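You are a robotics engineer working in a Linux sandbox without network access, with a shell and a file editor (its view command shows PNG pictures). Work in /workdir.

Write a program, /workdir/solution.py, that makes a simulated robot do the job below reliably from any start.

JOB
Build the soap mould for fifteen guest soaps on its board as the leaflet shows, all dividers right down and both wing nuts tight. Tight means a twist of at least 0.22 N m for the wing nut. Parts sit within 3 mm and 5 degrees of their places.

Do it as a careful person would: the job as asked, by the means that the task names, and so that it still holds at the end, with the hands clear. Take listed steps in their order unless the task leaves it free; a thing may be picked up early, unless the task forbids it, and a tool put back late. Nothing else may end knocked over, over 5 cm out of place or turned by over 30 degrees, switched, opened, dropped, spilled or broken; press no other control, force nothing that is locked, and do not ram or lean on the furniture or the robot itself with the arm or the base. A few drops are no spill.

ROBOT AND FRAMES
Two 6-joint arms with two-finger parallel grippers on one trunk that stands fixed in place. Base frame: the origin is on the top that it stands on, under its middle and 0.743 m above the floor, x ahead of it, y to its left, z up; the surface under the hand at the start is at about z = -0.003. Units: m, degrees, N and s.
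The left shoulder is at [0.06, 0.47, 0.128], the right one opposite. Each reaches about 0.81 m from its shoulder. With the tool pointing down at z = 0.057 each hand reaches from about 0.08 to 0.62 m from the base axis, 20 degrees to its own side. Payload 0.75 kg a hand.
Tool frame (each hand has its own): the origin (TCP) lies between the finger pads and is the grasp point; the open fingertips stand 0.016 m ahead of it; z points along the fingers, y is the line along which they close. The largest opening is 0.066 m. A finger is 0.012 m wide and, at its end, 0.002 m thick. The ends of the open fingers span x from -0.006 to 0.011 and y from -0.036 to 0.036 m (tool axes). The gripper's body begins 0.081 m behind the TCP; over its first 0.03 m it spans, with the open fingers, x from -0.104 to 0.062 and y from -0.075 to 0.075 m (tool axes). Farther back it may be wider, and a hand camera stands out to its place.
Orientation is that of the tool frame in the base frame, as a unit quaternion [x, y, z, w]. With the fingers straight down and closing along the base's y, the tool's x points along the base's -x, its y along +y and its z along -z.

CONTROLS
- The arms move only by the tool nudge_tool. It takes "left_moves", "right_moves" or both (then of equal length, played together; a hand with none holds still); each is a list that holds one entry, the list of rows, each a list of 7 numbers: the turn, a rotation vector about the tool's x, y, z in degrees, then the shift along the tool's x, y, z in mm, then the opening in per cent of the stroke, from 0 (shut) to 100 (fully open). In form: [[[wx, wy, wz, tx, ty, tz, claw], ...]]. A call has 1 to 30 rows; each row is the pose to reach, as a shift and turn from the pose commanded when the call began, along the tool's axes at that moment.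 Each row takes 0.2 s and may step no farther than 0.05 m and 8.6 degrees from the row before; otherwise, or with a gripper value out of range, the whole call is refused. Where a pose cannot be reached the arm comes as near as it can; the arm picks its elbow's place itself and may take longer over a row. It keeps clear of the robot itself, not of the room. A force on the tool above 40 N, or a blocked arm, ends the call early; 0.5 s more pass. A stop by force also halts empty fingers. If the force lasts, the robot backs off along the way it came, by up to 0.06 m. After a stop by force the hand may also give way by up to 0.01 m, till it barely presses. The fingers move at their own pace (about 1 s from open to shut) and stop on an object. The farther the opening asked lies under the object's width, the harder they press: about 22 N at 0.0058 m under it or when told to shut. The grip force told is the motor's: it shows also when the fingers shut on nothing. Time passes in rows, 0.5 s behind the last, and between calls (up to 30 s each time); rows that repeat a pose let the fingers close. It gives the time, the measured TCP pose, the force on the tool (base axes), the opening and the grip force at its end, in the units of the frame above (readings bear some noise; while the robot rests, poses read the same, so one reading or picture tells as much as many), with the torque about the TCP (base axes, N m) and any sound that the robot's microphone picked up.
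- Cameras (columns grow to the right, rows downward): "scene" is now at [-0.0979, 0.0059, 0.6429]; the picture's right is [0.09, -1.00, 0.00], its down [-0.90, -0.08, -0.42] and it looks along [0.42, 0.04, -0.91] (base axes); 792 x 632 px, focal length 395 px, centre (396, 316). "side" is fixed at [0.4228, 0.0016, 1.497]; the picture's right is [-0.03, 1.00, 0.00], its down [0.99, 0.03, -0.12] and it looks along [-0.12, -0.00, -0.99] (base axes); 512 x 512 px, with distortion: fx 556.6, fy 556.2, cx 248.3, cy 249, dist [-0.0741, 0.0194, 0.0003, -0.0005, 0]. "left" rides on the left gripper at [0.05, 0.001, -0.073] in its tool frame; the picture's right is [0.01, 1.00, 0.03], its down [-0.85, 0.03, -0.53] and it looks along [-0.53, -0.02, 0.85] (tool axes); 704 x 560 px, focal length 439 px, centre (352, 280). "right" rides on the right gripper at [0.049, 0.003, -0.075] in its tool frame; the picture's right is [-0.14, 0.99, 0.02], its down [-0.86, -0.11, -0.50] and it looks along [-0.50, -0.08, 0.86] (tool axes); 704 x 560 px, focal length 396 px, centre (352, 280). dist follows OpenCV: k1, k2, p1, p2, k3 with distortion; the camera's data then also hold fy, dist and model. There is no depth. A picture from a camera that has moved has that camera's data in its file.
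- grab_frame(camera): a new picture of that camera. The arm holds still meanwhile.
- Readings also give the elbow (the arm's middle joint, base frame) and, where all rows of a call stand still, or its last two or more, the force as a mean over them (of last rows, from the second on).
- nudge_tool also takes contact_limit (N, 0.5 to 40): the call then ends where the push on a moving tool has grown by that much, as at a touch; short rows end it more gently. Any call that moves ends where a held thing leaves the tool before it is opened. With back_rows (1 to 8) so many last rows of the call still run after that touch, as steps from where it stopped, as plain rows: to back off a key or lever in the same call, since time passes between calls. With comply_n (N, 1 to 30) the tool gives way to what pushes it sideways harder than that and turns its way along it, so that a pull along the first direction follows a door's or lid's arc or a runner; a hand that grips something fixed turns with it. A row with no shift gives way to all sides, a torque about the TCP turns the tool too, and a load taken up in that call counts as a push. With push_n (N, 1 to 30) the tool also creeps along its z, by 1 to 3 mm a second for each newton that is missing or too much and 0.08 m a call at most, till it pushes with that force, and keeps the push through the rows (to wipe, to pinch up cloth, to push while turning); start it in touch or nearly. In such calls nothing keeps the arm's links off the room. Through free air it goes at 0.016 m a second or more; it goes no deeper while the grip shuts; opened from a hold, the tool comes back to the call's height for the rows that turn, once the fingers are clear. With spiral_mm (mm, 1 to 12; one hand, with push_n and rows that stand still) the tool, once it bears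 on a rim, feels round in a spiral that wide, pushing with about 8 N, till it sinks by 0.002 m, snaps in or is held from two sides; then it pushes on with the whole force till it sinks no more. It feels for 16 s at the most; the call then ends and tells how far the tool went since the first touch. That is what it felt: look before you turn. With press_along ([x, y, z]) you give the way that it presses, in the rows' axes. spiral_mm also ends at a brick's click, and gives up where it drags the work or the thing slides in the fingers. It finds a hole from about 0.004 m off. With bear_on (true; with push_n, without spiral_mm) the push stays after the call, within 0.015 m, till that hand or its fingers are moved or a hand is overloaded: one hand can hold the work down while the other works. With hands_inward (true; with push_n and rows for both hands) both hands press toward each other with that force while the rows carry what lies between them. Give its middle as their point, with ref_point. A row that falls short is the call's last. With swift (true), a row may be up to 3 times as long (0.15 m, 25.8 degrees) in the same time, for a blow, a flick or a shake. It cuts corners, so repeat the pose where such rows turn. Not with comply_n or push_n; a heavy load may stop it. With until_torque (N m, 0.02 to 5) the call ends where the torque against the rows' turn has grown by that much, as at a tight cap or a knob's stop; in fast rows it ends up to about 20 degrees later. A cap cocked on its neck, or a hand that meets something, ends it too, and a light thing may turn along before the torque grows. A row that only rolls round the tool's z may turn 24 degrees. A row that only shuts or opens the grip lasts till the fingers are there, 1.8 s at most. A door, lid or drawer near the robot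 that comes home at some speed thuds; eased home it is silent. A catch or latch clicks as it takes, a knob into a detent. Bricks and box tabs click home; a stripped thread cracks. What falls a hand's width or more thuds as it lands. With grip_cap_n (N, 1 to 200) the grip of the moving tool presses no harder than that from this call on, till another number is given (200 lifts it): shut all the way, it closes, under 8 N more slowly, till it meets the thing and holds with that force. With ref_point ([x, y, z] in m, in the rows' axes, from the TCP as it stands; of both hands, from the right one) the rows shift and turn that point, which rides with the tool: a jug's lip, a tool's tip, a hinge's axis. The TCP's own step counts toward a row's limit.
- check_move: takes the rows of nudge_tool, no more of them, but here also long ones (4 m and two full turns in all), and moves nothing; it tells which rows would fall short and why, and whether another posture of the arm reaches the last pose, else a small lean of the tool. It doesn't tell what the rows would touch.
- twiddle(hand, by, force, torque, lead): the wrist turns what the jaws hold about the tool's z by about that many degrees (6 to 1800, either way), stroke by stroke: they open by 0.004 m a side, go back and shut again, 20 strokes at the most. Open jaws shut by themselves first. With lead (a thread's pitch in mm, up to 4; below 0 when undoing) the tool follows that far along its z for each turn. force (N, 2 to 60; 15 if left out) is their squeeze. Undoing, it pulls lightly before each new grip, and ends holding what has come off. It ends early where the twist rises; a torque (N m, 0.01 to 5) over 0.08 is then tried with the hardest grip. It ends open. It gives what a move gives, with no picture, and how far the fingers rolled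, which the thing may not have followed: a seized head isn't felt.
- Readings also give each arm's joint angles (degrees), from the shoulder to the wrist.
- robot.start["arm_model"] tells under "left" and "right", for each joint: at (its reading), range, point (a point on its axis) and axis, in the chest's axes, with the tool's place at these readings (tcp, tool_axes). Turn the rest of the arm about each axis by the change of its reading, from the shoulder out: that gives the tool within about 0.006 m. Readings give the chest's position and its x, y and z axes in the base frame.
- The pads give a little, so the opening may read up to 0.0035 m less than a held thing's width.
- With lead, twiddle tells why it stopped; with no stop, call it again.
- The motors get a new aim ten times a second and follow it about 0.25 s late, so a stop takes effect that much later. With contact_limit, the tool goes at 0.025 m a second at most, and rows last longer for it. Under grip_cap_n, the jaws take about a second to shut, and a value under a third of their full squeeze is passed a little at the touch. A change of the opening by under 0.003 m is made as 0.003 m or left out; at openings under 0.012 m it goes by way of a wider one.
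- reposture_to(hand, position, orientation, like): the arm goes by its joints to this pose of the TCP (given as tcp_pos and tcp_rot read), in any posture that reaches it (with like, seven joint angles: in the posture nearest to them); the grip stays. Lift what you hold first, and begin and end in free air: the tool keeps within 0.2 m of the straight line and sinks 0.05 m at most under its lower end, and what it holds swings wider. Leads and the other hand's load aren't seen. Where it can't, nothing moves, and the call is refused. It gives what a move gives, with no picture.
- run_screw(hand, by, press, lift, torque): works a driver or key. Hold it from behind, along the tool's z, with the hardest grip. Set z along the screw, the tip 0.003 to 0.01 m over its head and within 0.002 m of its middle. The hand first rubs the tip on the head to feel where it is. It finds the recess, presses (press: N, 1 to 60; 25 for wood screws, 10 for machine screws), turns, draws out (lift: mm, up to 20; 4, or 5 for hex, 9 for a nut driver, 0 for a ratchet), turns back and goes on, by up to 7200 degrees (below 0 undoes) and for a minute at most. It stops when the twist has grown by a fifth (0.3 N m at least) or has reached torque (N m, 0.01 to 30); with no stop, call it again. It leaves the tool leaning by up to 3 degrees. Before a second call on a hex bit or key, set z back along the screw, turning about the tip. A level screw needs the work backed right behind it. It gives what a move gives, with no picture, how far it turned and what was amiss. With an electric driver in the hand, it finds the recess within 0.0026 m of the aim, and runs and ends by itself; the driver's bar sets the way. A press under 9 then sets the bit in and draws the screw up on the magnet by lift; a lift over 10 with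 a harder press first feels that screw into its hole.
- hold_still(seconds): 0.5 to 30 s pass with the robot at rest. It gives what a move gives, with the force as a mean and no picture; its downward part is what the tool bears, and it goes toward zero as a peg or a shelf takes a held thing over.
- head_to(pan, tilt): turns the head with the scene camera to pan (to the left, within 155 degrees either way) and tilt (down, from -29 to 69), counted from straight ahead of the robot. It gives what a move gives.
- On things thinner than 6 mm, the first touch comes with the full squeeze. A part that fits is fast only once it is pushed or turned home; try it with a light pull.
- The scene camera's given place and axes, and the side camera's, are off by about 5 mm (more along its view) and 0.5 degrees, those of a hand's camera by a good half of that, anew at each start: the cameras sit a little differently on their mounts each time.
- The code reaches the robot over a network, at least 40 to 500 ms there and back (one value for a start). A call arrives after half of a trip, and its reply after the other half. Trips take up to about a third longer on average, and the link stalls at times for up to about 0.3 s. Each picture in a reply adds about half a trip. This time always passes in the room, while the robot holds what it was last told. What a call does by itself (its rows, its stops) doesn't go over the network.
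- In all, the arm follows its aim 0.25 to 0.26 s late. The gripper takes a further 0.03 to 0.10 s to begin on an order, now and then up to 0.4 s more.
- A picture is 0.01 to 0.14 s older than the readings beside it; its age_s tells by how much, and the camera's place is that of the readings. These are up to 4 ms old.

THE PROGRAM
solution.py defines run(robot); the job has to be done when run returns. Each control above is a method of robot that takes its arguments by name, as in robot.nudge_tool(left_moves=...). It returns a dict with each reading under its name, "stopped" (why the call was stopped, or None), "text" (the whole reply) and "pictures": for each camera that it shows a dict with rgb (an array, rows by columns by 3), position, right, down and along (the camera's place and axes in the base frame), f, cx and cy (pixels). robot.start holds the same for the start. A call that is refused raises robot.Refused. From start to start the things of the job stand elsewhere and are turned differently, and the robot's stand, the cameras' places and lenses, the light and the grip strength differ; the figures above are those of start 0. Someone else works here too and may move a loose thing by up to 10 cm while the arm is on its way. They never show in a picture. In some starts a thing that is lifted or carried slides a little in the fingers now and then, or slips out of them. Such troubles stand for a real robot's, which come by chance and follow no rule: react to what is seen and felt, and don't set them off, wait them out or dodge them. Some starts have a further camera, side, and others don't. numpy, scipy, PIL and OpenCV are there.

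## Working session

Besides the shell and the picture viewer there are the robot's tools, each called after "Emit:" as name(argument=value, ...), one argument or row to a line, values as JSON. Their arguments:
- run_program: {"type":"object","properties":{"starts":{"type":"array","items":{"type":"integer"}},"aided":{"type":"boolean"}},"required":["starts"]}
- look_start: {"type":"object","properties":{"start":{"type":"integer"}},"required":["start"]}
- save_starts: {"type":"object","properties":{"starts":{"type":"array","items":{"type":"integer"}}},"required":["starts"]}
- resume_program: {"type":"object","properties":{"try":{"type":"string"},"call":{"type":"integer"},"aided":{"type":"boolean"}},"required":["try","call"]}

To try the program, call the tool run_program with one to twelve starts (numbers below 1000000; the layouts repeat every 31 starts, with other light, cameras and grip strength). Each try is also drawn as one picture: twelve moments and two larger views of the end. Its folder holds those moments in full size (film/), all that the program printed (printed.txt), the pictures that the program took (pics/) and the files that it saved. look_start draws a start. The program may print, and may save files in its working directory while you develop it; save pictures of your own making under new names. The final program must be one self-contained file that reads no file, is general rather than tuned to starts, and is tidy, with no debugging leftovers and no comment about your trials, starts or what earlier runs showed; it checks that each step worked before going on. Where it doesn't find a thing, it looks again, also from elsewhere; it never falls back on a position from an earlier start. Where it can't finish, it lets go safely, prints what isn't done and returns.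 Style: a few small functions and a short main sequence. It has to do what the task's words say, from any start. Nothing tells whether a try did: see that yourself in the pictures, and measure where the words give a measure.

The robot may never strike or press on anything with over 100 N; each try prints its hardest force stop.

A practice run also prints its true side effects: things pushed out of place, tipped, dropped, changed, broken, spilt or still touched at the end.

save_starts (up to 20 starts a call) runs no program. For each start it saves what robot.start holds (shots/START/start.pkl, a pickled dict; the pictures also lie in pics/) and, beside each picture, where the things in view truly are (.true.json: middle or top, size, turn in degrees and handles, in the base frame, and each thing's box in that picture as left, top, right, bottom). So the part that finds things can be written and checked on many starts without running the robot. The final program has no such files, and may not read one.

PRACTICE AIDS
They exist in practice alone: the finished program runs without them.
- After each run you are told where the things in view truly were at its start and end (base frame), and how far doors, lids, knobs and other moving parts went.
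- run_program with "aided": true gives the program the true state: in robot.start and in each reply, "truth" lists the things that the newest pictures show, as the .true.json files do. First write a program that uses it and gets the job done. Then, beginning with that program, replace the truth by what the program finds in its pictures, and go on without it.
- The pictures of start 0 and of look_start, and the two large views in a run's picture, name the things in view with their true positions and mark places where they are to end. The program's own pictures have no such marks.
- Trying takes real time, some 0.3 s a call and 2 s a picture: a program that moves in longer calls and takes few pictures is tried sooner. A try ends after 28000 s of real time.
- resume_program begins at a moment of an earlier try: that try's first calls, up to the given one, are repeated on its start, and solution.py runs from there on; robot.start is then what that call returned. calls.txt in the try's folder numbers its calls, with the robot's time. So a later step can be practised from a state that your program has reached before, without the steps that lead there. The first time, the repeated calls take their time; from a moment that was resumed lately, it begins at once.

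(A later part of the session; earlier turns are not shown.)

```bash
cd /workdir && cat src/a_geo.py src/b_shape.py src/c_parts.py src/d_fit.py
```

```text
"""Builds the soap mould: long walls, end walls, dividers, clamp bars, wing nuts.

Every thing has a model made of convex solids. The models' edges are fitted to the pictures, which
places the things and the hands' cameras far better than the arms' readings do.
"""
from collections import namedtuple
from contextlib import suppress
from copy import copy
from itertools import product

import cv2
import numpy as np
from numpy.linalg import inv, norm
from scipy.optimize import least_squares
from scipy.spatial import ConvexHull
from scipy.spatial.transform import Rotation

MM = 1e-3
DEG = np.pi / 180


class Trouble(Exception):
    """A step did not come out as it should."""


# ---------------------------------------------------------------- poses (4 x 4 matrices)

def rotation(vector):
    return cv2.Rodrigues(np.asarray(vector, float))[0]


def rotvec(R):
    return Rotation.from_matrix(R[..., :3, :3]).as_rotvec()


def unwound(turns):
    """Rotation vectors, each written so that it lies close to the one before, also beyond half a turn."""
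    for before, now in zip(turns, turns[1:]):
        now[:] = min(now, now - 2 * np.pi * unit(now), key=lambda same: norm(same - before))
    return turns


def pose(position=(0, 0, 0), R=np.eye(3)):
    T = np.eye(4)
    T[:3, :3], T[:3, 3] = R[:3, :3], position
    return T


def shift(x=0, y=0, z=0):
    """A shift by millimetres."""
    return pose(np.array([x, y, z]) * MM)


def turn(x=0, y=0, z=0):
    """A turn by a rotation vector in degrees."""
    return pose(R=rotation(np.array([x, y, z]) * DEG))


def heading(T):
    """The turn about the upright that points x the way of a pose's x."""
    return rotation((0, 0, np.arctan2(T[1, 0], T[0, 0])))


def motion(step):
    return pose(step[:3], rotation(step[3:]))


def apply(T, points):
    return points @ T[:3, :3].T + T[:3, 3]


def gap(A, B):
    """Shift and turn that lead from pose A to pose B, in the outer axes."""
    return np.r_[B[:3, 3] - A[:3, 3], rotvec(B[:3, :3] @ A[:3, :3].T)]


def blend(A, B, share):
    step = gap(A, B) * share
    return pose(A[:3, 3] + step[:3], rotation(step[3:]) @ A[:3, :3])


def spread(x, y, z, rx, ry, rz):
    """How far a pose may be off, from millimetres and degrees."""
    return np.array([x * MM, y * MM, z * MM, rx * DEG, ry * DEG, rz * DEG])


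def unit(vectors):
    return vectors / np.maximum(norm(vectors, axis=-1, keepdims=True), 1e-12)


# ---------------------------------------------------------------- models of the things

# Colours against the table's: log brightness, red over blue, green over both.
WOOD, PLANK, DARK_WOOD = (.15, .85, .07), (0, .95, .06), (-.25, 1.05, .08)
MAT, PLATE, HOLE = (.4, .32, -.12), (.4, .35, 0), (-1, .85, .07)
BLACK, STEEL, UNSEEN = (-1.6, .2, 0), (np.nan, np.nan, np.nan), (-9, 0, 0)
AMPLE = 30 * MM


def box(x0, x1, y0, y1, z0, z1):
    return np.array(list(product((x0, x1), (y0, y1), (z0, z1))), float)


def rod(x, y, radius, z0, z1, sides=10):
    angles = np.arange(sides) * 2 * np.pi / sides
    return np.array([(x + radius * np.cos(a), y + radius * np.sin(a), z) for a in angles for z in (z0, z1)])


def slab(outline, half):
    return np.array([(x, y, z) for x, z in outline for y in (-half, half)], float)


def lands(half, middles, width):
    """The stretches that are left between slots."""
    ends = [-half] + [m + s * width / 2 for m in middles for s in (-1, 1)] + [half]
    return list(zip(ends[::2], ends[1::2]))


def hull(corners):
    """The face planes and the edges of a convex solid."""
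    planes = ConvexHull(corners).equations
    planes = planes[np.unique(planes.round(5) + 0., axis=0, return_index=True)[1]]
    touch = (abs(corners @ planes[:, :3].T + planes[:, 3]) < 1e-7).astype(int)
    return planes, corners[np.argwhere(np.triu(touch @ touch.T >= 2, 1))]


class Shape:
    """Convex solids, given as (colour, corners in mm), with sample points on their edges."""

    def __init__(self, solids):
        self.colours = np.array([colour for colour, _ in solids], float)
        self.corners = [corners * MM for _, corners in solids]
        low, high = np.vstack(self.corners).min(0), np.vstack(self.corners).max(0)
        self.size, self.middle, self.radius = high - low, (high + low) / 2, norm(high - low) / 2
        self.planes, edges = zip(*map(hull, self.corners))
        samples = []
        for colour, own_edges in zip(self.colours, edges):
            for a, b in own_edges:
                count = int(2.5 * np.sqrt(max(0, norm(b - a) / MM - .8)))
                samples += [(a + (b - a) * k / (count + 1), unit(b - a), colour) for k in range(1, count + 1)]
        samples = np.swapaxes(samples, 0, 1)
        self.points, self.ways, self.paints = samples[:, ~self.seam(*samples)]
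        self.feelers = np.vstack([self.points, [corners.mean(0) for corners in self.corners]])

    def seam(self, points, ways, paints):
        """Which edge points lie where solids of one colour join without showing an edge."""
        first, angles = unit(np.cross(ways, [.31, .57, .76])), np.arange(32) * np.pi / 16
        ring = points + .01 * MM * np.array([np.cos(a) * first + np.sin(a) * np.cross(ways, first) for a in angles])
        inside = np.any([((ring @ planes[:, :3].T + planes[:, 3]).max(2) < 0) & (paints == colour).all(1)
                         for planes, colour in zip(self.planes, self.colours)], axis=0)
        return np.isin(inside.sum(0), (16, 32))

    def distance(self, points):
        """How near the nearest of the points comes, up to AMPLE; below zero if it lies inside."""
        points = points[(abs(points - self.middle) - self.size / 2).max(1) < AMPLE]
        if not len(points):
            return AMPLE
        return min(AMPLE, *((points @ p[:, :3].T + p[:, 3]).max(1).min() for p in self.planes))


class Body:
    """A shape at a pose."""

    def __init__(self, shape, T):
        self.shape, self.T, self.tries = shape, T, 0
        self.astray = False  # found in a search, and not yet seen from close by

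    @property
    def middle(self):
        return apply(self.T, self.shape.middle)

    @property
    def points(self):
        return apply(self.T, self.shape.points)


def clearance(bodies, others):
    """The least distance between two lists of bodies, up to AMPLE."""
    least, middles = AMPLE, np.array([other.middle for other in others]).reshape(-1, 3)
    for body in bodies:
        for other, apart in zip(others, norm(middles - body.middle, axis=1)):
            if apart < body.shape.radius + other.shape.radius + least:
                T = inv(other.T) @ body.T
                least = min(least, other.shape.distance(apply(T, body.shape.feelers)),
                            body.shape.distance(apply(inv(T), other.shape.feelers)))
    return least


def entry(planes, eye, rays):
    """Where rays from one eye enter a convex solid; infinite if they miss. Also the face."""
    slope = rays @ planes[:, :3].T
    slope[slope == 0] = 1e-12
    reach = -(planes[:, :3] @ eye + planes[:, 3]) / slope
    near = np.where(slope < 0, reach, -np.inf)
    depth = near.max(1)
    hit = (depth > 0) & (depth < np.where(slope > 0, reach, np.inf).min(1))
    return np.where(hit, depth, np.inf), near.argmax(1)


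def trace(view, bodies, pixels):
    """What the model shows at these pixels: depth, colour and the surface's normal."""
    rays = view.rays(pixels)
    depth, colour = np.full(len(rays), 9.), np.zeros((len(rays), 3))
    normal = np.tile([0., 0, 1], (len(rays), 1))
    for body in bodies:
        eye, R = apply(inv(body.T), view.T[:3, 3]), body.T[:3, :3]
        for corners, planes, paint in zip(body.shape.corners, body.shape.planes, body.shape.colours):
            spots, far = view.project(apply(body.T, corners))
            if far.max() < 0:
                continue
            low, high = (spots.min(0), spots.max(0)) if far.min() > MM else (-np.inf, np.inf)
            some = np.flatnonzero(((pixels >= low) & (pixels <= high)).all(1))
            reach, face = entry(planes, eye, rays[some] @ R)
            first = reach < depth[some]
            some = some[first]
            depth[some], colour[some], normal[some] = reach[first], paint, planes[face[first], :3] @ R.T
    return depth, colour, normal


CROSSINGS, LANES, STUDS, STUD_TOP, BOARD_HEIGHT = (-64.5, -21.5, 21.5, 64.5), (-19.5, 19.5), (-127, 127), 73, 17
BOARD = Shape([(PLANK, box(-154.3, 154.3, -87.3, 87.3, -16.2, -.5)), (MAT, box(-106, 106, -57, 57, -.02, 0))]
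              + [(STEEL, rod(x, y, 3, 0, 21)) for x in (-70, 70) for y in (-67, 67)]
              + [(STEEL, rod(x, 0, 3, 0, STUD_TOP)) for x in STUDS]
              + [(UNSEEN, box(s * 154, s * 178, -13, 13, -17, -2)) for s in (-1, 1)])
LONG_WALL = Shape([(WOOD, box(-142, 142, -9, 4, 0, 45))]
                  + [(WOOD, box(a, b, 4, 9, 0, 45)) for a, b in lands(142, (-112, 112), 13)]
                  + [(HOLE, rod(x, -1, 3.5, 45, 45.02, 14)) for x in (-70, 70)])
END_WALL = Shape([(WOOD, box(-61.5, 61.5, -6, 6, 0, 45))]
                 + [(HOLE, box(x - 2, x + 2, 2, 6.02, -.02, 45.02)) for x in LANES])
LONG_DIVIDER = Shape([(PLATE, box(-109.5, 109.5, -1.5, 1.5, 0, 25.5))]
                     + [(PLATE, box(a, b, -1.5, 1.5, 25.5, 52)) for a, b in lands(109.5, CROSSINGS, 4)])
SHORT_DIVIDER = Shape([(PLATE, box(-56.5, 56.5, -1.5, 1.5, 26.5, 52))]
                      + [(PLATE, box(a, b, -1.5, 1.5, 0, 26.5)) for a, b in lands(56.5, LANES, 4)])
BAR = Shape([(DARK_WOOD, box(-86, 86, -12, 12, 9, 21)), (HOLE, rod(0, 0, 3.8, 21, 21.02, 14))]
            + [(DARK_WOOD, box(s * 77, s * 86, -12, 12, 0, 9)) for s in (-1, 1)])
WING = [(6, 1), (14, 6.6), (18, 13), (17.3, 19), (14.2, 20.7), (9.5, 19.4), (6, 10.5)]
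NUT = Shape([(STEEL, rod(0, 0, 6.5, 0, 10.3, 14)), (BLACK, rod(0, 0, 3.1, -.02, 10.32, 12))]
            + [(STEEL, slab(np.multiply(WING, (s, 1)), 1.2)) for s in (-1, 1)])
WALLS, DIVIDERS = (LONG_WALL, END_WALL), (LONG_DIVIDER, SHORT_DIVIDER)
RACK_BLOCK, RACK_FLOOR = (PLANK, box(-50, 50, -109, 109, 0, 18)), 4
RACK_SLOTS = list(zip([LONG_DIVIDER] * 2 + [SHORT_DIVIDER] * 4, range(90, -91, -36)))
RACK = Shape([RACK_BLOCK])
FULL_RACK = Shape([(STEEL, RACK_BLOCK[1])] + [(PLATE, box(-.5, .5, -.5, .5, 0, 1) * shape.size / MM + [0, y, RACK_FLOOR])
                                              for shape, y in RACK_SLOTS])
LEAFLET = Shape([(PLATE, np.r_[box(-210, 210, 0, 1, 1, 1), box(-210, 210, 191, 192, 264, 264)][::2])])
JAR = Shape([(STEEL, rod(0, 0, 37, 0, 82, 12)), (WOOD, rod(0, 0, 28, 92, 113, 12))])
FOOT_PLATE = Shape([(UNSEEN, box(-200, 108, -112, 112, 0, 7))])
PEDESTAL = Shape([(UNSEEN, rod(0, 0, 75, 0, 85)), (UNSEEN, rod(0, 0, 58, 85, 150))])
MAST = Shape([(UNSEEN, rod(0, 0, 55, 0, 40)), (UNSEEN, np.r_[rod(0, 0, 35, 0, 0), rod(-60, 0, 35, 400, 400)][::2])])
FINGER = Shape([(BLACK, np.r_[box(-1.2, 8.9, 0, 1.6, 17.2, 17.2), box(-19.6, 19, 5, 24.3, -34, -34)][::2]),
                (UNSEEN, np.r_[box(-19.6, 19, 4, 20, -33, -33)[::2], box(-28, 28, 0, 23, -58, -80)])])
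HAND = Shape([(UNSEEN, box(-24, 22, -75, 75, -106, -80)), (UNSEEN, box(22, 62, -13, 13, -100, -80)),
              (UNSEEN, box(-106, 20, -24, 24, -150, -97)), (UNSEEN, rod(0, 0, 44, -228, -135, 8))])
LINK = Shape([(UNSEEN, rod(0, 0, 38, 0, 300, 6))])


# ---------------------------------------------------------------- fitting models to pictures

def sample(image, pixels):
    """The picture's values at an array of pixel positions."""
    flat = pixels.reshape(-1, 2).astype(np.float32)
    padded = np.resize(flat, (len(flat) // 1000 + 1, 1000, 2))
    values = cv2.remap(image, padded, None, cv2.INTER_LINEAR, borderMode=cv2.BORDER_REPLICATE)
    return values.reshape(-1, *image.shape[2:])[:len(flat)].reshape(pixels.shape[:-1] + image.shape[2:])


def tones(rgb):
    """Log brightness, red over blue, green over both."""
    return np.log(rgb + 8.) @ np.float32([[1 / 3, 1, -.5], [1 / 3, 0, 1], [1 / 3, -1, -.5]])


def camera_pose(picture):
    axes = np.c_[picture['right'], picture['down'], picture['along']]
    return pose(picture['position'], Rotation.from_matrix(axes).as_matrix())


class View:
    """A picture with the pose of its camera."""

    def __init__(self, picture, T):
        self.T, self.f = T, picture['f']
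        self.centre = np.array([picture['cx'], picture['cy']]) - .5
        self.rgb = cv2.GaussianBlur(np.asarray(picture['rgb'], np.float32), (0, 0), .7)

    def project(self, points):
        local = (points - self.T[:3, 3]) @ self.T[:3, :3]
        return local[..., :2] / np.maximum(local[..., 2:], MM) * self.f + self.centre, local[..., 2]

    def pixel(self, point):
        """The width of a pixel at this point."""
        return max(.05, self.project(point)[1]) / self.f

    def rays(self, pixels):
        return np.c_[(pixels - self.centre) / self.f, np.ones(len(pixels))] @ self.T[:3, :3].T

    def shows(self, pixels):
        return ((pixels > 3) & (pixels < 2 * self.centre - 3)).all(-1)


class Edges:
    """The points of the bodies' edges that a view should show, with the contrast to expect."""

    def __init__(self, view, bodies, others):
        owner = np.concatenate([np.full(len(b.shape.points), k) for k, b in enumerate(bodies)])
        points = np.vstack([apply(b.T, b.shape.points) for b in bodies])
        ways = np.vstack([b.shape.ways @ b.T[:3, :3].T for b in bodies])
        pixels, far = view.project(points)
        along = view.project(points + ways * 1e-5)[0] - pixels
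        seen = view.shows(pixels) & (far > .02) & (norm(along, axis=1) * far / view.f > .25e-5)
        owner, points, pixels, far, along = (a[seen] for a in (owner, points, pixels, far, unit(along)))
        across = along @ [[0, 1], [-1, 0]]
        probes = pixels + np.array([-2.2, -.03, .03, 2.2])[:, None, None] * across
        depth, colour, normal = (a.reshape(4, len(points), *a.shape[1:])
                                 for a in trace(view, [*bodies, *others], probes.reshape(-1, 2)))
        colour[..., 0] -= .38 * (1 - np.clip(normal[..., 2], 0, 1))
        alike = (abs(np.diff(np.nan_to_num(colour[..., 1], nan=5), axis=0)) < .01) \
            & ((normal[1:] * normal[:-1]).sum(2) > .75) & ~(abs(np.diff(colour[..., 0], axis=0)) > .3)
        keep = (abs(depth[1:3].min(0) - far) < .6 * MM) & ~(colour[..., 0] < -5).any(0) \
            & (~alike[1] | (abs(depth[1] - depth[2]) > 5 * MM))
        self.view = view
        self.owner, self.points, self.pixels, self.far = owner[keep], points[keep], pixels[keep], far[keep]
        self.across, self.along, self.contrast = across[keep], along[keep], (colour[2] - colour[1])[keep]
        self.plain = (abs(np.nan_to_num(self.contrast, nan=1)) > [.35, .25, .1]).any(1)
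        self.worth = np.where(alike[0] & alike[2], 1, .2)[keep] * np.where(self.plain, 1, .3)

    def search(self, reach):
        """Finds the picture's edges of fitting contrast within reach pixels of each point."""
        steps = np.arange(-reach - 1.5, reach + 1.6, .5)
        line = self.pixels[:, None] + steps[:, None] * self.across[:, None]
        rgb = sum(sample(self.view.rgb, line + k * self.along[:, None]) for k in (-1.2, 0, 1.2)) / 3
        slope = norm(rgb[:, 2:] - rgb[:, :-2], axis=2)
        change = tones(rgb[:, 4:]) - tones(rgb[:, :-4])
        want = np.nan_to_num(self.contrast)[:, None]
        coloured = abs(want[..., 1]) > .4
        right = np.where(coloured, change[..., 1] * np.sign(want[..., 1]) > .15 * abs(change[..., 0]),
                         (abs(want[..., 0]) < .4) | (change[..., 0] * want[..., 0] > 0))
        right |= (abs(want[..., 1]) > .8) & (change[..., 0] * np.sign(want[..., 1]) > .6)  # deep shadow has no hue
        before, here, after = slope[:, :-2], slope[:, 1:-1], slope[:, 2:]
        size = norm(change * [1, .7, 1], axis=2) ** 2
        self.strength = size / (size + .1 ** 2) * (right & (here > before) & (here >= after))
        self.offset = steps[2:-2] + .25 * np.clip((before - after) / np.minimum(before - 2 * here + after, -1e-6), -1, 1)

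    def match(self, moved, width):
        """The edge nearest to each moved point, and how far it is believed."""
        belief = self.strength / (1 + ((self.offset - moved[:, None]) / width) ** 2) ** 2
        rows, best = np.arange(len(belief)), belief.argmax(1)
        return self.offset[rows, best], belief[rows, best]

    def slopes(self, bodies, groups):
        """How many pixels each point moves across its edge when a group moves by its spread."""
        view = self.view
        lean = -((self.pixels - view.centre) * self.across).sum(1) / view.f
        push = np.c_[self.across, lean] @ view.T[:3, :3].T * (view.f / self.far)[:, None]
        columns = []
        for group in groups:
            sign = np.array([b in group.members for b in bodies], float)[self.owner] - (view in group.members)
            R, lever = group.T[:3, :3], self.points - group.T[:3, 3]
            columns.append(np.c_[push @ R, np.cross(lever, push) @ R] * sign[:, None] * group.spread)
        return np.hstack(columns)


class Group:
    """Bodies and views that a fit may move as one, about the frame T."""

    def __init__(self, members, T, spread):
        self.members, self.T, self.spread = members, T, spread

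    def move(self, step):
        change = self.T @ motion(step * self.spread) @ inv(self.T)
        for member in (self, *self.members):
            member.T = change @ member.T


def fit(views, bodies, groups, others=(), reaches=(8, 3)):
    """Moves the groups until the bodies' edges lie on the pictures' edges; others only hide things.

    Gives for each body the share of its plain edge points that found an edge, and their number.
    """
    total = np.zeros(6 * len(groups))
    for reach in reaches:
        sets = [Edges(view, bodies, others) for view in views]
        slopes = [edges.slopes(bodies, groups) for edges in sets]
        J, worth = np.vstack(slopes), np.concatenate([edges.worth for edges in sets])
        for edges in sets:
            edges.search(reach)
        step = np.zeros_like(total)
        for width in np.geomspace(reach, max(.7, reach / 8), 10):
            found, belief = np.hstack([edges.match(s @ step, width) for edges, s in zip(sets, slopes)])
            weighted = J.T * (belief * worth / max(.7, width / 2) ** 2)
            step = np.linalg.solve(weighted @ J + np.eye(len(step)), weighted @ found - total)
        total += step
        for group, part in zip(groups, step.reshape(-1, 6)):
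            group.move(part)
    belief = np.concatenate([edges.match(s @ step, 1.5)[1] for edges, s in zip(sets, slopes)])
    owner = np.concatenate([edges.owner for edges in sets])
    count = np.bincount(owner, worth, len(bodies))
    return np.bincount(owner, worth * (belief > .2), len(bodies)) / np.maximum(count, 1), count
```

```bash
cd /workdir && cat src/d_zfind.py src/e_kin.py src/f_arm.py
```

```text
# ---------------------------------------------------------------- finding things

def outline(view, bodies):
    """The pixels that these bodies cover."""
    mask = np.zeros(view.rgb.shape[:2], np.uint8)
    for body in bodies:
        for corners in body.shape.corners:
            spots, far = view.project(apply(body.T, corners))
            if far.min() > 2 * MM:
                cv2.fillConvexPoly(mask, cv2.convexHull(spots.round().astype(np.int32)), 1)
    return mask > 0


def spots_of(poses, points):
    """The points under each of many poses."""
    return np.einsum('kij,nj->kni', poses[:, :3, :3], points, optimize=True) + poses[:, None, :3, 3]


def scatter(x, y, step, angle, angle_step):
    """Level poses in even steps, shifted by up to x and y millimetres and turned by up to angle degrees."""
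    shifts = np.array([shift(*offset) for offset in product(np.arange(-x, x + .1, step), np.arange(-y, y + .1, step))])
    return (shifts[:, None] @ [turn(z=yaw) for yaw in np.arange(-angle, angle + .1, angle_step)]).reshape(-1, 4, 4)


def grown(mask, pixels):
    return cv2.dilate(mask.astype(np.uint8), cv2.getStructuringElement(cv2.MORPH_ELLIPSE, (2 * pixels + 1,) * 2)) > 0


def table_top(bare):
    """The convex area that the larger patches of bare table span."""
    _, labels, facts, _ = cv2.connectedComponentsWithStats((~grown(~bare, 2)).astype(np.uint8))
    large = (labels > 0) & (facts[labels, 4] >= facts[1:, 4].max(initial=0) / 20)
    top = np.zeros(bare.shape, np.uint8)
    if large.any():
        cv2.fillConvexPoly(top, cv2.convexHull(cv2.findNonZero(large.astype(np.uint8))), 1)
    return top > 0


def specks(mask, size):
    """The patches of a mask that are about as long as size, in pixels."""
    _, labels, facts, _ = cv2.connectedComponentsWithStats(grown(mask, max(1, round(size / 25))).astype(np.uint8))
    length = facts[:, 2:4].max(1)
    return (labels > 0) & ((length > size / 3) & (length < 1.7 * size) & (facts[:, 4] > size ** 2 / 14))[labels]


def unlike(shape, poses, count):
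    """Of ranked poses, the first few that differ from each other, and as many again at other places."""
    ends = spots_of(poses, shape.middle + np.outer([-.5, .5], shape.size * [1, 0, 0]))
    scale, chosen = np.clip(shape.size / 10, 4 * MM, 15 * MM), []
    differing, elsewhere = np.ones((2, len(poses)), bool)
    for left in [differing] * count + [elsewhere] * count:
        for k in np.flatnonzero(left)[:1]:
            chosen.append(k)
            for order in [ends[k]] if shape is NUT else [ends[k], ends[k, ::-1]]:
                differing &= norm((ends - order) @ poses[k, :3, :3] / scale, axis=2).max(1) > 1
            elsewhere &= norm((ends - ends[k]).mean(1), axis=1) > .04
    return chosen


def screens(shape, things):
    """The things that may hide some of a shape in a fit. A nut has to show whole, as a sliver of it fits to anything."""
    return [] if shape is NUT else things


class Clues:
    """Where a picture shows wood, something pale or anything but the table, and where it has edges."""

    def __init__(self, view, known):
        self.view, self.known = view, known
        tone = tones(view.rgb)
        lit = tone[..., 0] > np.percentile(tone[..., 0], 90) - 1.1
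        table = np.median(tone[lit & (tone[..., 1] <= np.percentile(tone[lit, 1], 20))], axis=0)
        light, warm, _ = np.moveaxis(tone - table, -1, 0)
        black = (light < -.75) & (warm < .6)
        kinds = [warm > .5, (warm > .13) & (warm < .7), (warm > .13) | (light > .35)]
        bare = ~kinds[2] & ~black
        self.top = ~grown(~table_top(bare & lit), 3)
        covered = outline(view, known)
        hidden = black | (covered & ~kinds[0]) | outline(view, [body for body in known if body.shape.colours[0, 1] > .5])
        self.kinds = np.float32([np.where(hidden, .5, kind) for kind in kinds])
        dx, dy = (cv2.Sobel(tone, -1, *order, scale=.25) for order in ((1, 0), (0, 1)))
        steps = [((dy * np.cos(a) - dx * np.sin(a)) ** 2).sum(2) for a in np.arange(8) * np.pi / 8]
        whole = (dx ** 2 + dy ** 2).sum(2)
        self.edges = np.float32([(step / (whole + .07 ** 2)) ** 3 for step in steps])
        self.odd, self.sharp = (mask & ~grown(covered, 3) for mask in (~bare, whole > .2 ** 2))

    def likely(self, shape, across):
        """Where the middle of a shape may show that is so many pixels across."""
        if shape is JAR:
            return self.odd
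        if shape is not NUT:
            return (self.kinds[2] > .6) & self.top
        seeds = self.sharp if across > 45 else specks(self.odd, across)
        return grown(seeds, round(across / 7)) & self.top

    def rate(self, maps, shape, poses, count):
        """How well colours and edges bear out each pose, judged by so many of the shape's points."""
        usable = np.flatnonzero(~(shape.paints[:, 0] < -5))
        some = np.random.default_rng(0).permutation(usable)[:count]
        kind = np.select([shape.paints[some, 1] > .5, shape.paints[some, 2] < 0], [0, 1], 2)
        pixels = self.view.project(spots_of(poses, shape.points[some]))[0]
        along = self.view.project(spots_of(poses, shape.points[some] + MM * shape.ways[some]))[0] - pixels
        slant = np.round(np.arctan2(along[..., 1], along[..., 0]) * 8 / np.pi).astype(int) % 8
        shown = self.view.shows(pixels)
        u, v = np.moveaxis(np.where(shown[..., None], pixels + .5, 0).astype(int), -1, 0)
        return np.where(shown, maps[kind, v, u] * (1 + maps[3 + slant, v, u]), .5).mean(1)

    def guesses(self, shape, rest, near, radius):
        """Poses of a shape that lies like rest, turned any way, within radius of near; the likeliest first."""
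        pixel = self.view.pixel(near)
        step = max(1.5 * pixel, shape.radius / 40, MM)
        grid = np.mgrid[-radius:radius:step, -radius:radius:step].reshape(2, -1).T
        grid = grid[(norm(grid, axis=1) < radius) & (grid[:, 0] + near[0] > -.07)] + near[:2]
        grid = np.c_[grid, np.full(len(grid), apply(rest, shape.middle)[2])]
        spots = self.view.project(grid)[0]
        grid = grid[self.view.shows(spots) & (sample(np.float32(self.likely(shape, 2 * shape.radius / pixel)), spots) > .5)]
        grid = grid[trace(self.view, self.known, self.view.project(grid)[0])[0] > self.view.project(grid)[1]]
        turns = about(2, np.linspace(0, 2 * np.pi, 2 * int(2 * shape.radius / step), endpoint=False)) @ rest[:3, :3]
        poses = np.tile(np.eye(4, dtype=np.float32), (len(grid), len(turns), 1, 1))
        poses[..., :3, :3], poses[..., :3, 3] = turns, grid[:, None] - turns @ shape.middle
        return self.rank(shape, poses.reshape(-1, 4, 4), step / pixel)

    def rank(self, shape, poses, blur):
        """The likeliest of poses that lie about blur pixels apart, and their scores."""
        slack = cv2.getStructuringElement(cv2.MORPH_ELLIPSE, (2 * round(.6 * blur) + 1,) * 2)
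        maps = np.array([cv2.GaussianBlur(cv2.dilate(m, slack), (0, 0), .5 * blur) for m in (*self.kinds, *self.edges)])
        for count, kept in ((8, 50000), (40, 5000), (300, 5000)):
            batches = np.array_split(poses, len(poses) // 20000 + 1)
            scores = np.concatenate([self.rate(maps, shape, batch, count) for batch in batches])
            poses = poses[np.argsort(-scores)[:kept]]
        return poses.astype(float), np.sort(scores)[::-1]

    def find(self, shape, rests, near, radius, tries=5):
        """The body of this shape that fits the picture best, and the share of its edges that were found."""
        found, reach = [(0, 0, None)], max(4, round(4 * MM / self.view.pixel(near)))
        for rest in rests:
            poses, scores = self.guesses(shape, rest, near, radius)
            for k in unlike(shape, poses, tries):
                body = Body(shape, poses[k])
                if clearance([body], self.known) > -6 * MM:
                    group = Group([body], pose(body.middle), spread(3, 3, 2, 0, 0, .17 / shape.radius))
                    share, count = fit([self.view], [body], [group], screens(shape, self.known), (reach, 3, 2))
                    found.append((share[0] * scores[k] * (count[0] > 15), share[0], body))
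        _, share, body = max(found, key=lambda entry: entry[0])
        return body, share


# ---------------------------------------------------------------- the arms

UPPER_ARM, FOREARM, HAND_LENGTH, ELBOW_SET = np.hypot(.3, .06), .3, .1998, np.arctan(.2)
LOWEST, HIGHEST = np.array([-165, -95, 26, -130, 10, -171]) * DEG, np.array([165, 66, 172, 130, 123, 171]) * DEG


def about(axis, angles):
    cross, angles = np.cross(np.eye(3), np.eye(3)[axis]), np.asarray(angles)[..., None, None]
    return np.eye(3) + np.sin(angles) * cross + (1 - np.cos(angles)) * (cross @ cross)


def forward(shoulder, joints):
    """The tool's pose at these joint angles."""
    swing, lift, elbow, twist, bend, roll = np.moveaxis(joints, -1, 0)
    plane = about(2, swing)
    forearm = plane @ about(1, lift + elbow)
    T = np.zeros(swing.shape + (4, 4)) + np.eye(4)
    T[..., :3, :3] = forearm @ about(2, twist) @ about(1, bend) @ about(2, roll)
    T[..., :3, 3] = (shoulder + UPPER_ARM * (plane @ about(1, lift + ELBOW_SET))[..., 2]
                     + FOREARM * forearm[..., 2] + HAND_LENGTH * T[..., :3, 2])
    return T


def inverse(shoulder, T):
    """The joint angles for a pose; out of reach, the elbow comes out straight."""
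    x, y, z = np.moveaxis(T[..., :3, 3] - HAND_LENGTH * T[..., :3, 2] - shoulder, -1, 0)
    fold = np.arccos(np.clip((x * x + y * y + z * z - UPPER_ARM ** 2 - FOREARM ** 2) / (2 * UPPER_ARM * FOREARM), -1, 1))
    swing, elbow = np.arctan2(y, x), fold + ELBOW_SET
    lift = (np.arctan2(np.hypot(x, y), z) - ELBOW_SET
            - np.arctan2(FOREARM * np.sin(fold), UPPER_ARM + FOREARM * np.cos(fold)))
    W = np.swapaxes(about(2, swing) @ about(1, lift + elbow), -1, -2) @ T[..., :3, :3]
    return np.stack([swing, lift, elbow, np.arctan2(W[..., 1, 2], W[..., 0, 2]),
                     np.arccos(np.clip(W[..., 2, 2], -1, 1)), np.arctan2(W[..., 2, 1], -W[..., 2, 0])], -1)


def wrist_radius(joints):
    lift, elbow = joints[..., 1], joints[..., 2]
    return UPPER_ARM * np.sin(lift + ELBOW_SET) + FOREARM * np.sin(lift + elbow)


def strain(joints):
    """How awkward a posture is; infinite beyond the joints' ranges or with the wrist above the shoulder."""
    margin = np.minimum(joints - LOWEST, HIGHEST - joints) / (np.array([30, 10, 25, 70, 25, 20]) * DEG)
    margin = np.concatenate([margin, (wrist_radius(joints)[..., None] - .1) / .08], axis=-1)
    return np.where(margin.min(-1) > 0, (np.maximum(0, 1 - margin) ** 2).sum(-1), np.inf)


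OPEN, EMPTY, MIRROR = 66, 1, np.diag([1., -1, 1, 1])
HOME = np.array([0, -20, 95, 0, 105, 0]) * DEG


def fingers(T, opening):
    return [Body(FINGER, T @ side @ shift(y=opening / 2)) for side in (np.eye(4), MIRROR)]


class Arm:
    """One arm. Its poses and joint angles are true ones: the readings plus what the cameras found amiss."""

    def __init__(self, cell, side):
        self.cell, self.side = cell, side
        self.told_shoulder = self.shoulder = np.array([.06, .47 if side == 'left' else -.47, .128])
        self.usual_offsets = self.offsets = np.zeros(6)
        self.mount = inv(self.told_pose) @ camera_pose(cell.first[side])
        self.sent, self.sure = None, False  # the joint angles last commanded, and whether they are known exactly
        self.lead = np.zeros(6)  # what the command needs beyond the usual
        self.claw, self.load, self.grip = OPEN, None, None

    def read(self, name):
        return self.cell.reading[f'{self.side}_{name}']

    @property
    def told_pose(self):
        return pose(self.read('tcp_pos'), Rotation.from_quat(self.read('tcp_rot')).as_matrix())

    @property
    def told_joints(self):
        return inverse(self.told_shoulder, self.told_pose)

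    @property
    def joints(self):
        return self.told_joints + self.offsets

    @property
    def T(self):
        return forward(self.shoulder, self.joints)

    @property
    def opening(self):
        return self.read('opening') / MM

    @property
    def other(self):
        return next(arm for arm in self.cell.arms if arm is not self)

    def solve(self, T):
        return inverse(self.shoulder, T)

    def bodies(self, joints=None, opening=None):
        """Two fingers, the hand and the forearm."""
        joints = self.joints if joints is None else joints
        T = forward(self.shoulder, joints)
        forearm = forward(self.shoulder, joints * [1, 1, 1, 0, 0, 0]) @ pose((0, 0, -FOREARM - HAND_LENGTH))
        return fingers(T, self.opening if opening is None else opening) + [Body(HAND, T), Body(LINK, forearm)]

    def room(self, joints):
        """How far the arm and its load would be from everything else."""
        moving = self.bodies(joints)
        if self.load:
            moving.append(Body(self.load.shape, forward(self.shoulder, joints) @ self.grip))
        return self.cell.room(moving, self.other.bodies(), self.load)

    def rows(self, commands, claw):
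        """The argument that takes the tool through these commanded joint angles."""
        steps = inv(forward(self.told_shoulder, self.sent)) @ forward(self.told_shoulder, np.array(commands))
        moves = np.c_[unwound(rotvec(steps)) / DEG, steps[:, :3, 3] / MM, np.full(len(steps), min(claw / OPEN, 1) * 100)]
        return {f'{self.side}_moves': [moves.tolist()]}

    def allowed(self, joints):
        """Whether the robot lets the hand come this near to its mast and its shoulder."""
        corners = apply(forward(self.shoulder, joints), np.vstack([[0, 0, 0], *HAND.corners]))[:, :2]
        if norm(corners, axis=1).min() > .08 and norm(corners - self.shoulder[:2], axis=1).min() > .16:
            return True
        above = np.r_[joints[0], HOME[1:5], joints[5]]
        path = [*np.linspace(self.sent, above, 8)[1:], *np.linspace(above, self.command(joints), 5)[1:]]
        return "robot's body" not in self.cell.robot.check_move(**self.rows(path, 52))['text']

    def send(self, commands, claw=None):
        """Plays commanded joint angles, putting in rows where a step is too long."""
        self.claw, rows = self.claw if claw is None else claw, []
        for before, after in zip([self.sent, *commands], commands):
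            poses = forward(self.told_shoulder, np.linspace(before, after, 5))
            step = 4 * max(max(norm(g[:3]) / .04, norm(g[3:]) / (7.5 * DEG)) for g in map(gap, poses, poses[1:]))
            rows += list(np.linspace(before, after, int(step) + 2)[1:])
        for first in range(0, len(rows), 30):
            self.cell.call('nudge_tool', **self.rows(rows[first:first + 30], self.claw))
            self.sent = rows[first:first + 30][-1]
            self.cell.check_hands()

    def command(self, joints, ways=0):
        """The command that brings joints here that move these ways; it is ahead by what gravity and friction take."""
        heights = forward(0, joints + 1e-4 * np.eye(7, 6))[:, 2] @ [0, 0, -.12, 1]
        lever = (heights[6] - heights[:6]) / 1e-4 * (1 + (1200 * self.load.shape.size.prod() if self.load else 0))
        gravity = [0, .16, -.16, 0, 0, 0] - lever * [0, 3.1, .7, 5.4, 3.1, 0]
        friction = [.15, .19, .42, .17, .2, .18] + abs(lever) * [0, 1.8, .1, 0, 0, 0]
        return joints - self.offsets + self.lead + (gravity + ways * friction) * DEG

    def drive(self, path, claw=None):
        """Goes through these joint angles."""
        commands = [self.sent]
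        for start, end in zip([self.joints, *path], path):
            ways = np.sign((end - start).round(5))
            first = self.command(start, ways)
            commands += [first] * int(abs(first - commands[-1]).max() > .5 * DEG) + [self.command(end, ways)]
        self.send(commands[1:] + commands[-1:] * 2, claw)

    def dither(self, goal, chosen=1):
        """Shakes the chosen joints less and less about their goal, so that friction lets them rest there."""
        self.send([self.command(goal + share * chosen * .2 * DEG, np.clip(share, -1, 1) * chosen)
                   for share in (3, -3, 2.2, -1.5, 1, -.7, .4, -.2, 0, 0)])
        self.lead = self.lead + .4 * np.clip(goal - self.joints, -.5 * DEG, .5 * DEG)

    def line(self, goal, step=.02, **options):
        """Takes the tool straight to a pose."""
        start = self.T
        count = int(norm(gap(start, goal) * [1, 1, 1, .15, .15, .15]) / step) + 1
        self.drive([self.solve(blend(start, goal, (k + 1) / count)) for k in range(count)], **options)

    def creep(self, goal):
        """Takes the tool to a pose, the last of the way in small steps, and no farther than to a firm touch."""
        start = self.T
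        way = max(norm(gap(start, goal)[:3]) / MM, 6)
        self.line(blend(start, goal, 1 - 6 / way), .004)
        free = self.read('force')[2]
        for left in (4, 2, 0):
            self.line(blend(start, goal, 1 - left / way))
            if self.read('force')[2] > min(free + 10, 20):
                self.drive([self.joints])
                break

    def backed(self, joints):
        """These joint angles with the hand drawn back along its fingers, if it can be."""
        choices = self.solve(forward(self.shoulder, joints) @ [shift(z=-90), shift(z=-60), shift(z=-30)])
        return next(iter(choices[np.isfinite(strain(choices))]), joints)

    def detours(self, start, goal):
        """Stations on ways to the goal: direct, in an arch, with the hand drawn back, or by way of the rest posture."""
        raised = np.array([0, -DEG, 0, 0, 0, 0])
        vias = [(start + a * raised, goal + b * raised) for a, b in ((0, 0), (8, 8), (0, 20), (20, 0), (20, 20), (35, 35))]
        vias += [(self.backed(start), goal), (start, self.backed(goal))]
        rest = [np.r_[joints[0], HOME[1:5], joints[5]] for joints in (start, goal)]
        ways = [np.array([start, first, *middle, last, goal]) for middle in ([], rest) for first, last in vias]
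        return [stations for stations in ways if wrist_radius(stations).min() >= .06]

    def route(self, goal):
        """Joint angles on the first free way to the goal, or on the freest."""
        start, best = self.joints, (-np.inf, None)
        for stations in self.detours(start, goal):
            counts = np.ceil(norm(np.diff(stations, axis=0) * [1, 1, 1, .5, .5, .4], axis=1) / (3.5 * DEG)).astype(int)
            path = np.vstack([np.linspace(a, b, count + 1)[1:] for a, b, count in zip(stations, stations[1:], counts)])
            widening = 2 * MM * np.arange(-1, len(path) - 1)
            wanted = np.minimum(self.room(start) + widening, self.room(goal) + widening[::-1]).clip(max=20 * MM)
            least = (wanted - 4 * MM).clip(max=4 * MM)
            freedom = np.min((list(map(self.room, path)) - least) / (wanted - least), initial=1)
            best = max(best, (freedom, path), key=lambda pair: pair[0])
            if freedom >= 1:
                break
        Arm.route.dbg = best[0]
        if best[0] < .5: note('route', self.side, best[0])
        if best[0] <= 0:
            raise Trouble(f'the {self.side} arm has no free way')
        return best[1]

    def travel(self, goal, claw=None):
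        path, self.lead = self.route(goal), np.zeros(6)
        self.drive(path if len(path) else [goal], claw)

    def park(self):
        """Goes to the rest posture; if the command is in doubt, it is set anew there."""
        self.offsets = self.usual_offsets
        if self.sent is not None and abs(self.joints - HOME).max() > 8 * DEG:
            self.travel(HOME)
        if not self.sure:
            T, signs = forward(self.told_shoulder, HOME), [-1, 1, 1, -1, 1, -1] if self.side == 'left' else 1
            self.cell.call('reposture_to', hand=self.side, position=T[:3, 3].tolist(),
                           orientation=Rotation.from_matrix(T[:3, :3]).as_quat().tolist(),
                           like=np.insert(HOME * signs / DEG, 2, 0).tolist())
            self.sent, self.sure = HOME, True

    def set_claw(self, claw):
        self.send([self.sent] * 4, claw)

    def view(self):
        return View(self.cell.picture(self.side), self.T @ self.mount)

    def seen_at(self, view):
        """Takes over the pose that a fit has found for this hand's camera."""
        self.offsets = self.solve(view.T @ inv(self.mount)) - self.told_joints


class Cell:
    """The robot, and what it knows of the things on the table."""

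    def __init__(self, robot):
        self.robot, self.reading, self.first = robot, robot.start, robot.start['pictures']
        self.arms = [Arm(self, side) for side in ('left', 'right')]
        self.table, self.board = 0, None
        self.mould, self.loose, self.fixtures = [], [], []
        self.letdowns = []  # parts that were not there on a close look
        self.setbacks, self.chance = 0, np.random.default_rng(0)

    def call(self, control, **arguments):
        try:
            self.reading = getattr(self.robot, control)(**arguments)
        except self.robot.Refused as refusal:
            raise Trouble(f'a move was refused: {refusal}')
        for arm in self.arms:
            if arm.load and arm.opening > EMPTY:
                arm.load.T = arm.T @ arm.grip

    def check_hands(self):
        """Makes sure that the last move ran to its end and that nothing has slipped out of the fingers."""
        emptied = [arm for arm in self.arms if arm.load and arm.opening <= EMPTY]
        for arm in emptied:
            arm.load = None
        if self.reading['stopped'] or 'out of reach' in self.reading['text']:
            for arm in self.arms:
                arm.sent, arm.sure = arm.command(arm.joints), False
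            raise Trouble(self.reading['stopped'] or 'a pose was out of reach')
        if emptied:
            raise Trouble('the part has slipped out of the fingers')

    def whim(self, count):
        """Chance costs, so that what has failed is tried again in another way."""
        return self.chance.random(count) * min(self.setbacks, 4) / 2

    def nearest(self, point):
        return min(self.arms, key=lambda arm: norm(arm.shoulder - point))

    def picture(self, camera):
        return self.robot.grab_frame(camera=camera)['pictures'][camera]

    def overview(self, pan=0):
        self.call('head_to', pan=pan, tilt=64)
        picture = self.picture('scene')
        return View(picture, camera_pose(picture))

    def things(self, *apart):
        return [body for body in self.mould + self.loose + self.fixtures if body not in apart]

    def hands(self):
        return [body for arm in self.arms for body in arm.bodies()]

    def room(self, bodies, extra=(), apart=None):
        """How far these bodies are from the table and the things, apart from one."""
        return min(min(body.points[:, 2].min() for body in bodies) - self.table,
                   clearance(bodies, [*self.things(apart), *extra]))
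```

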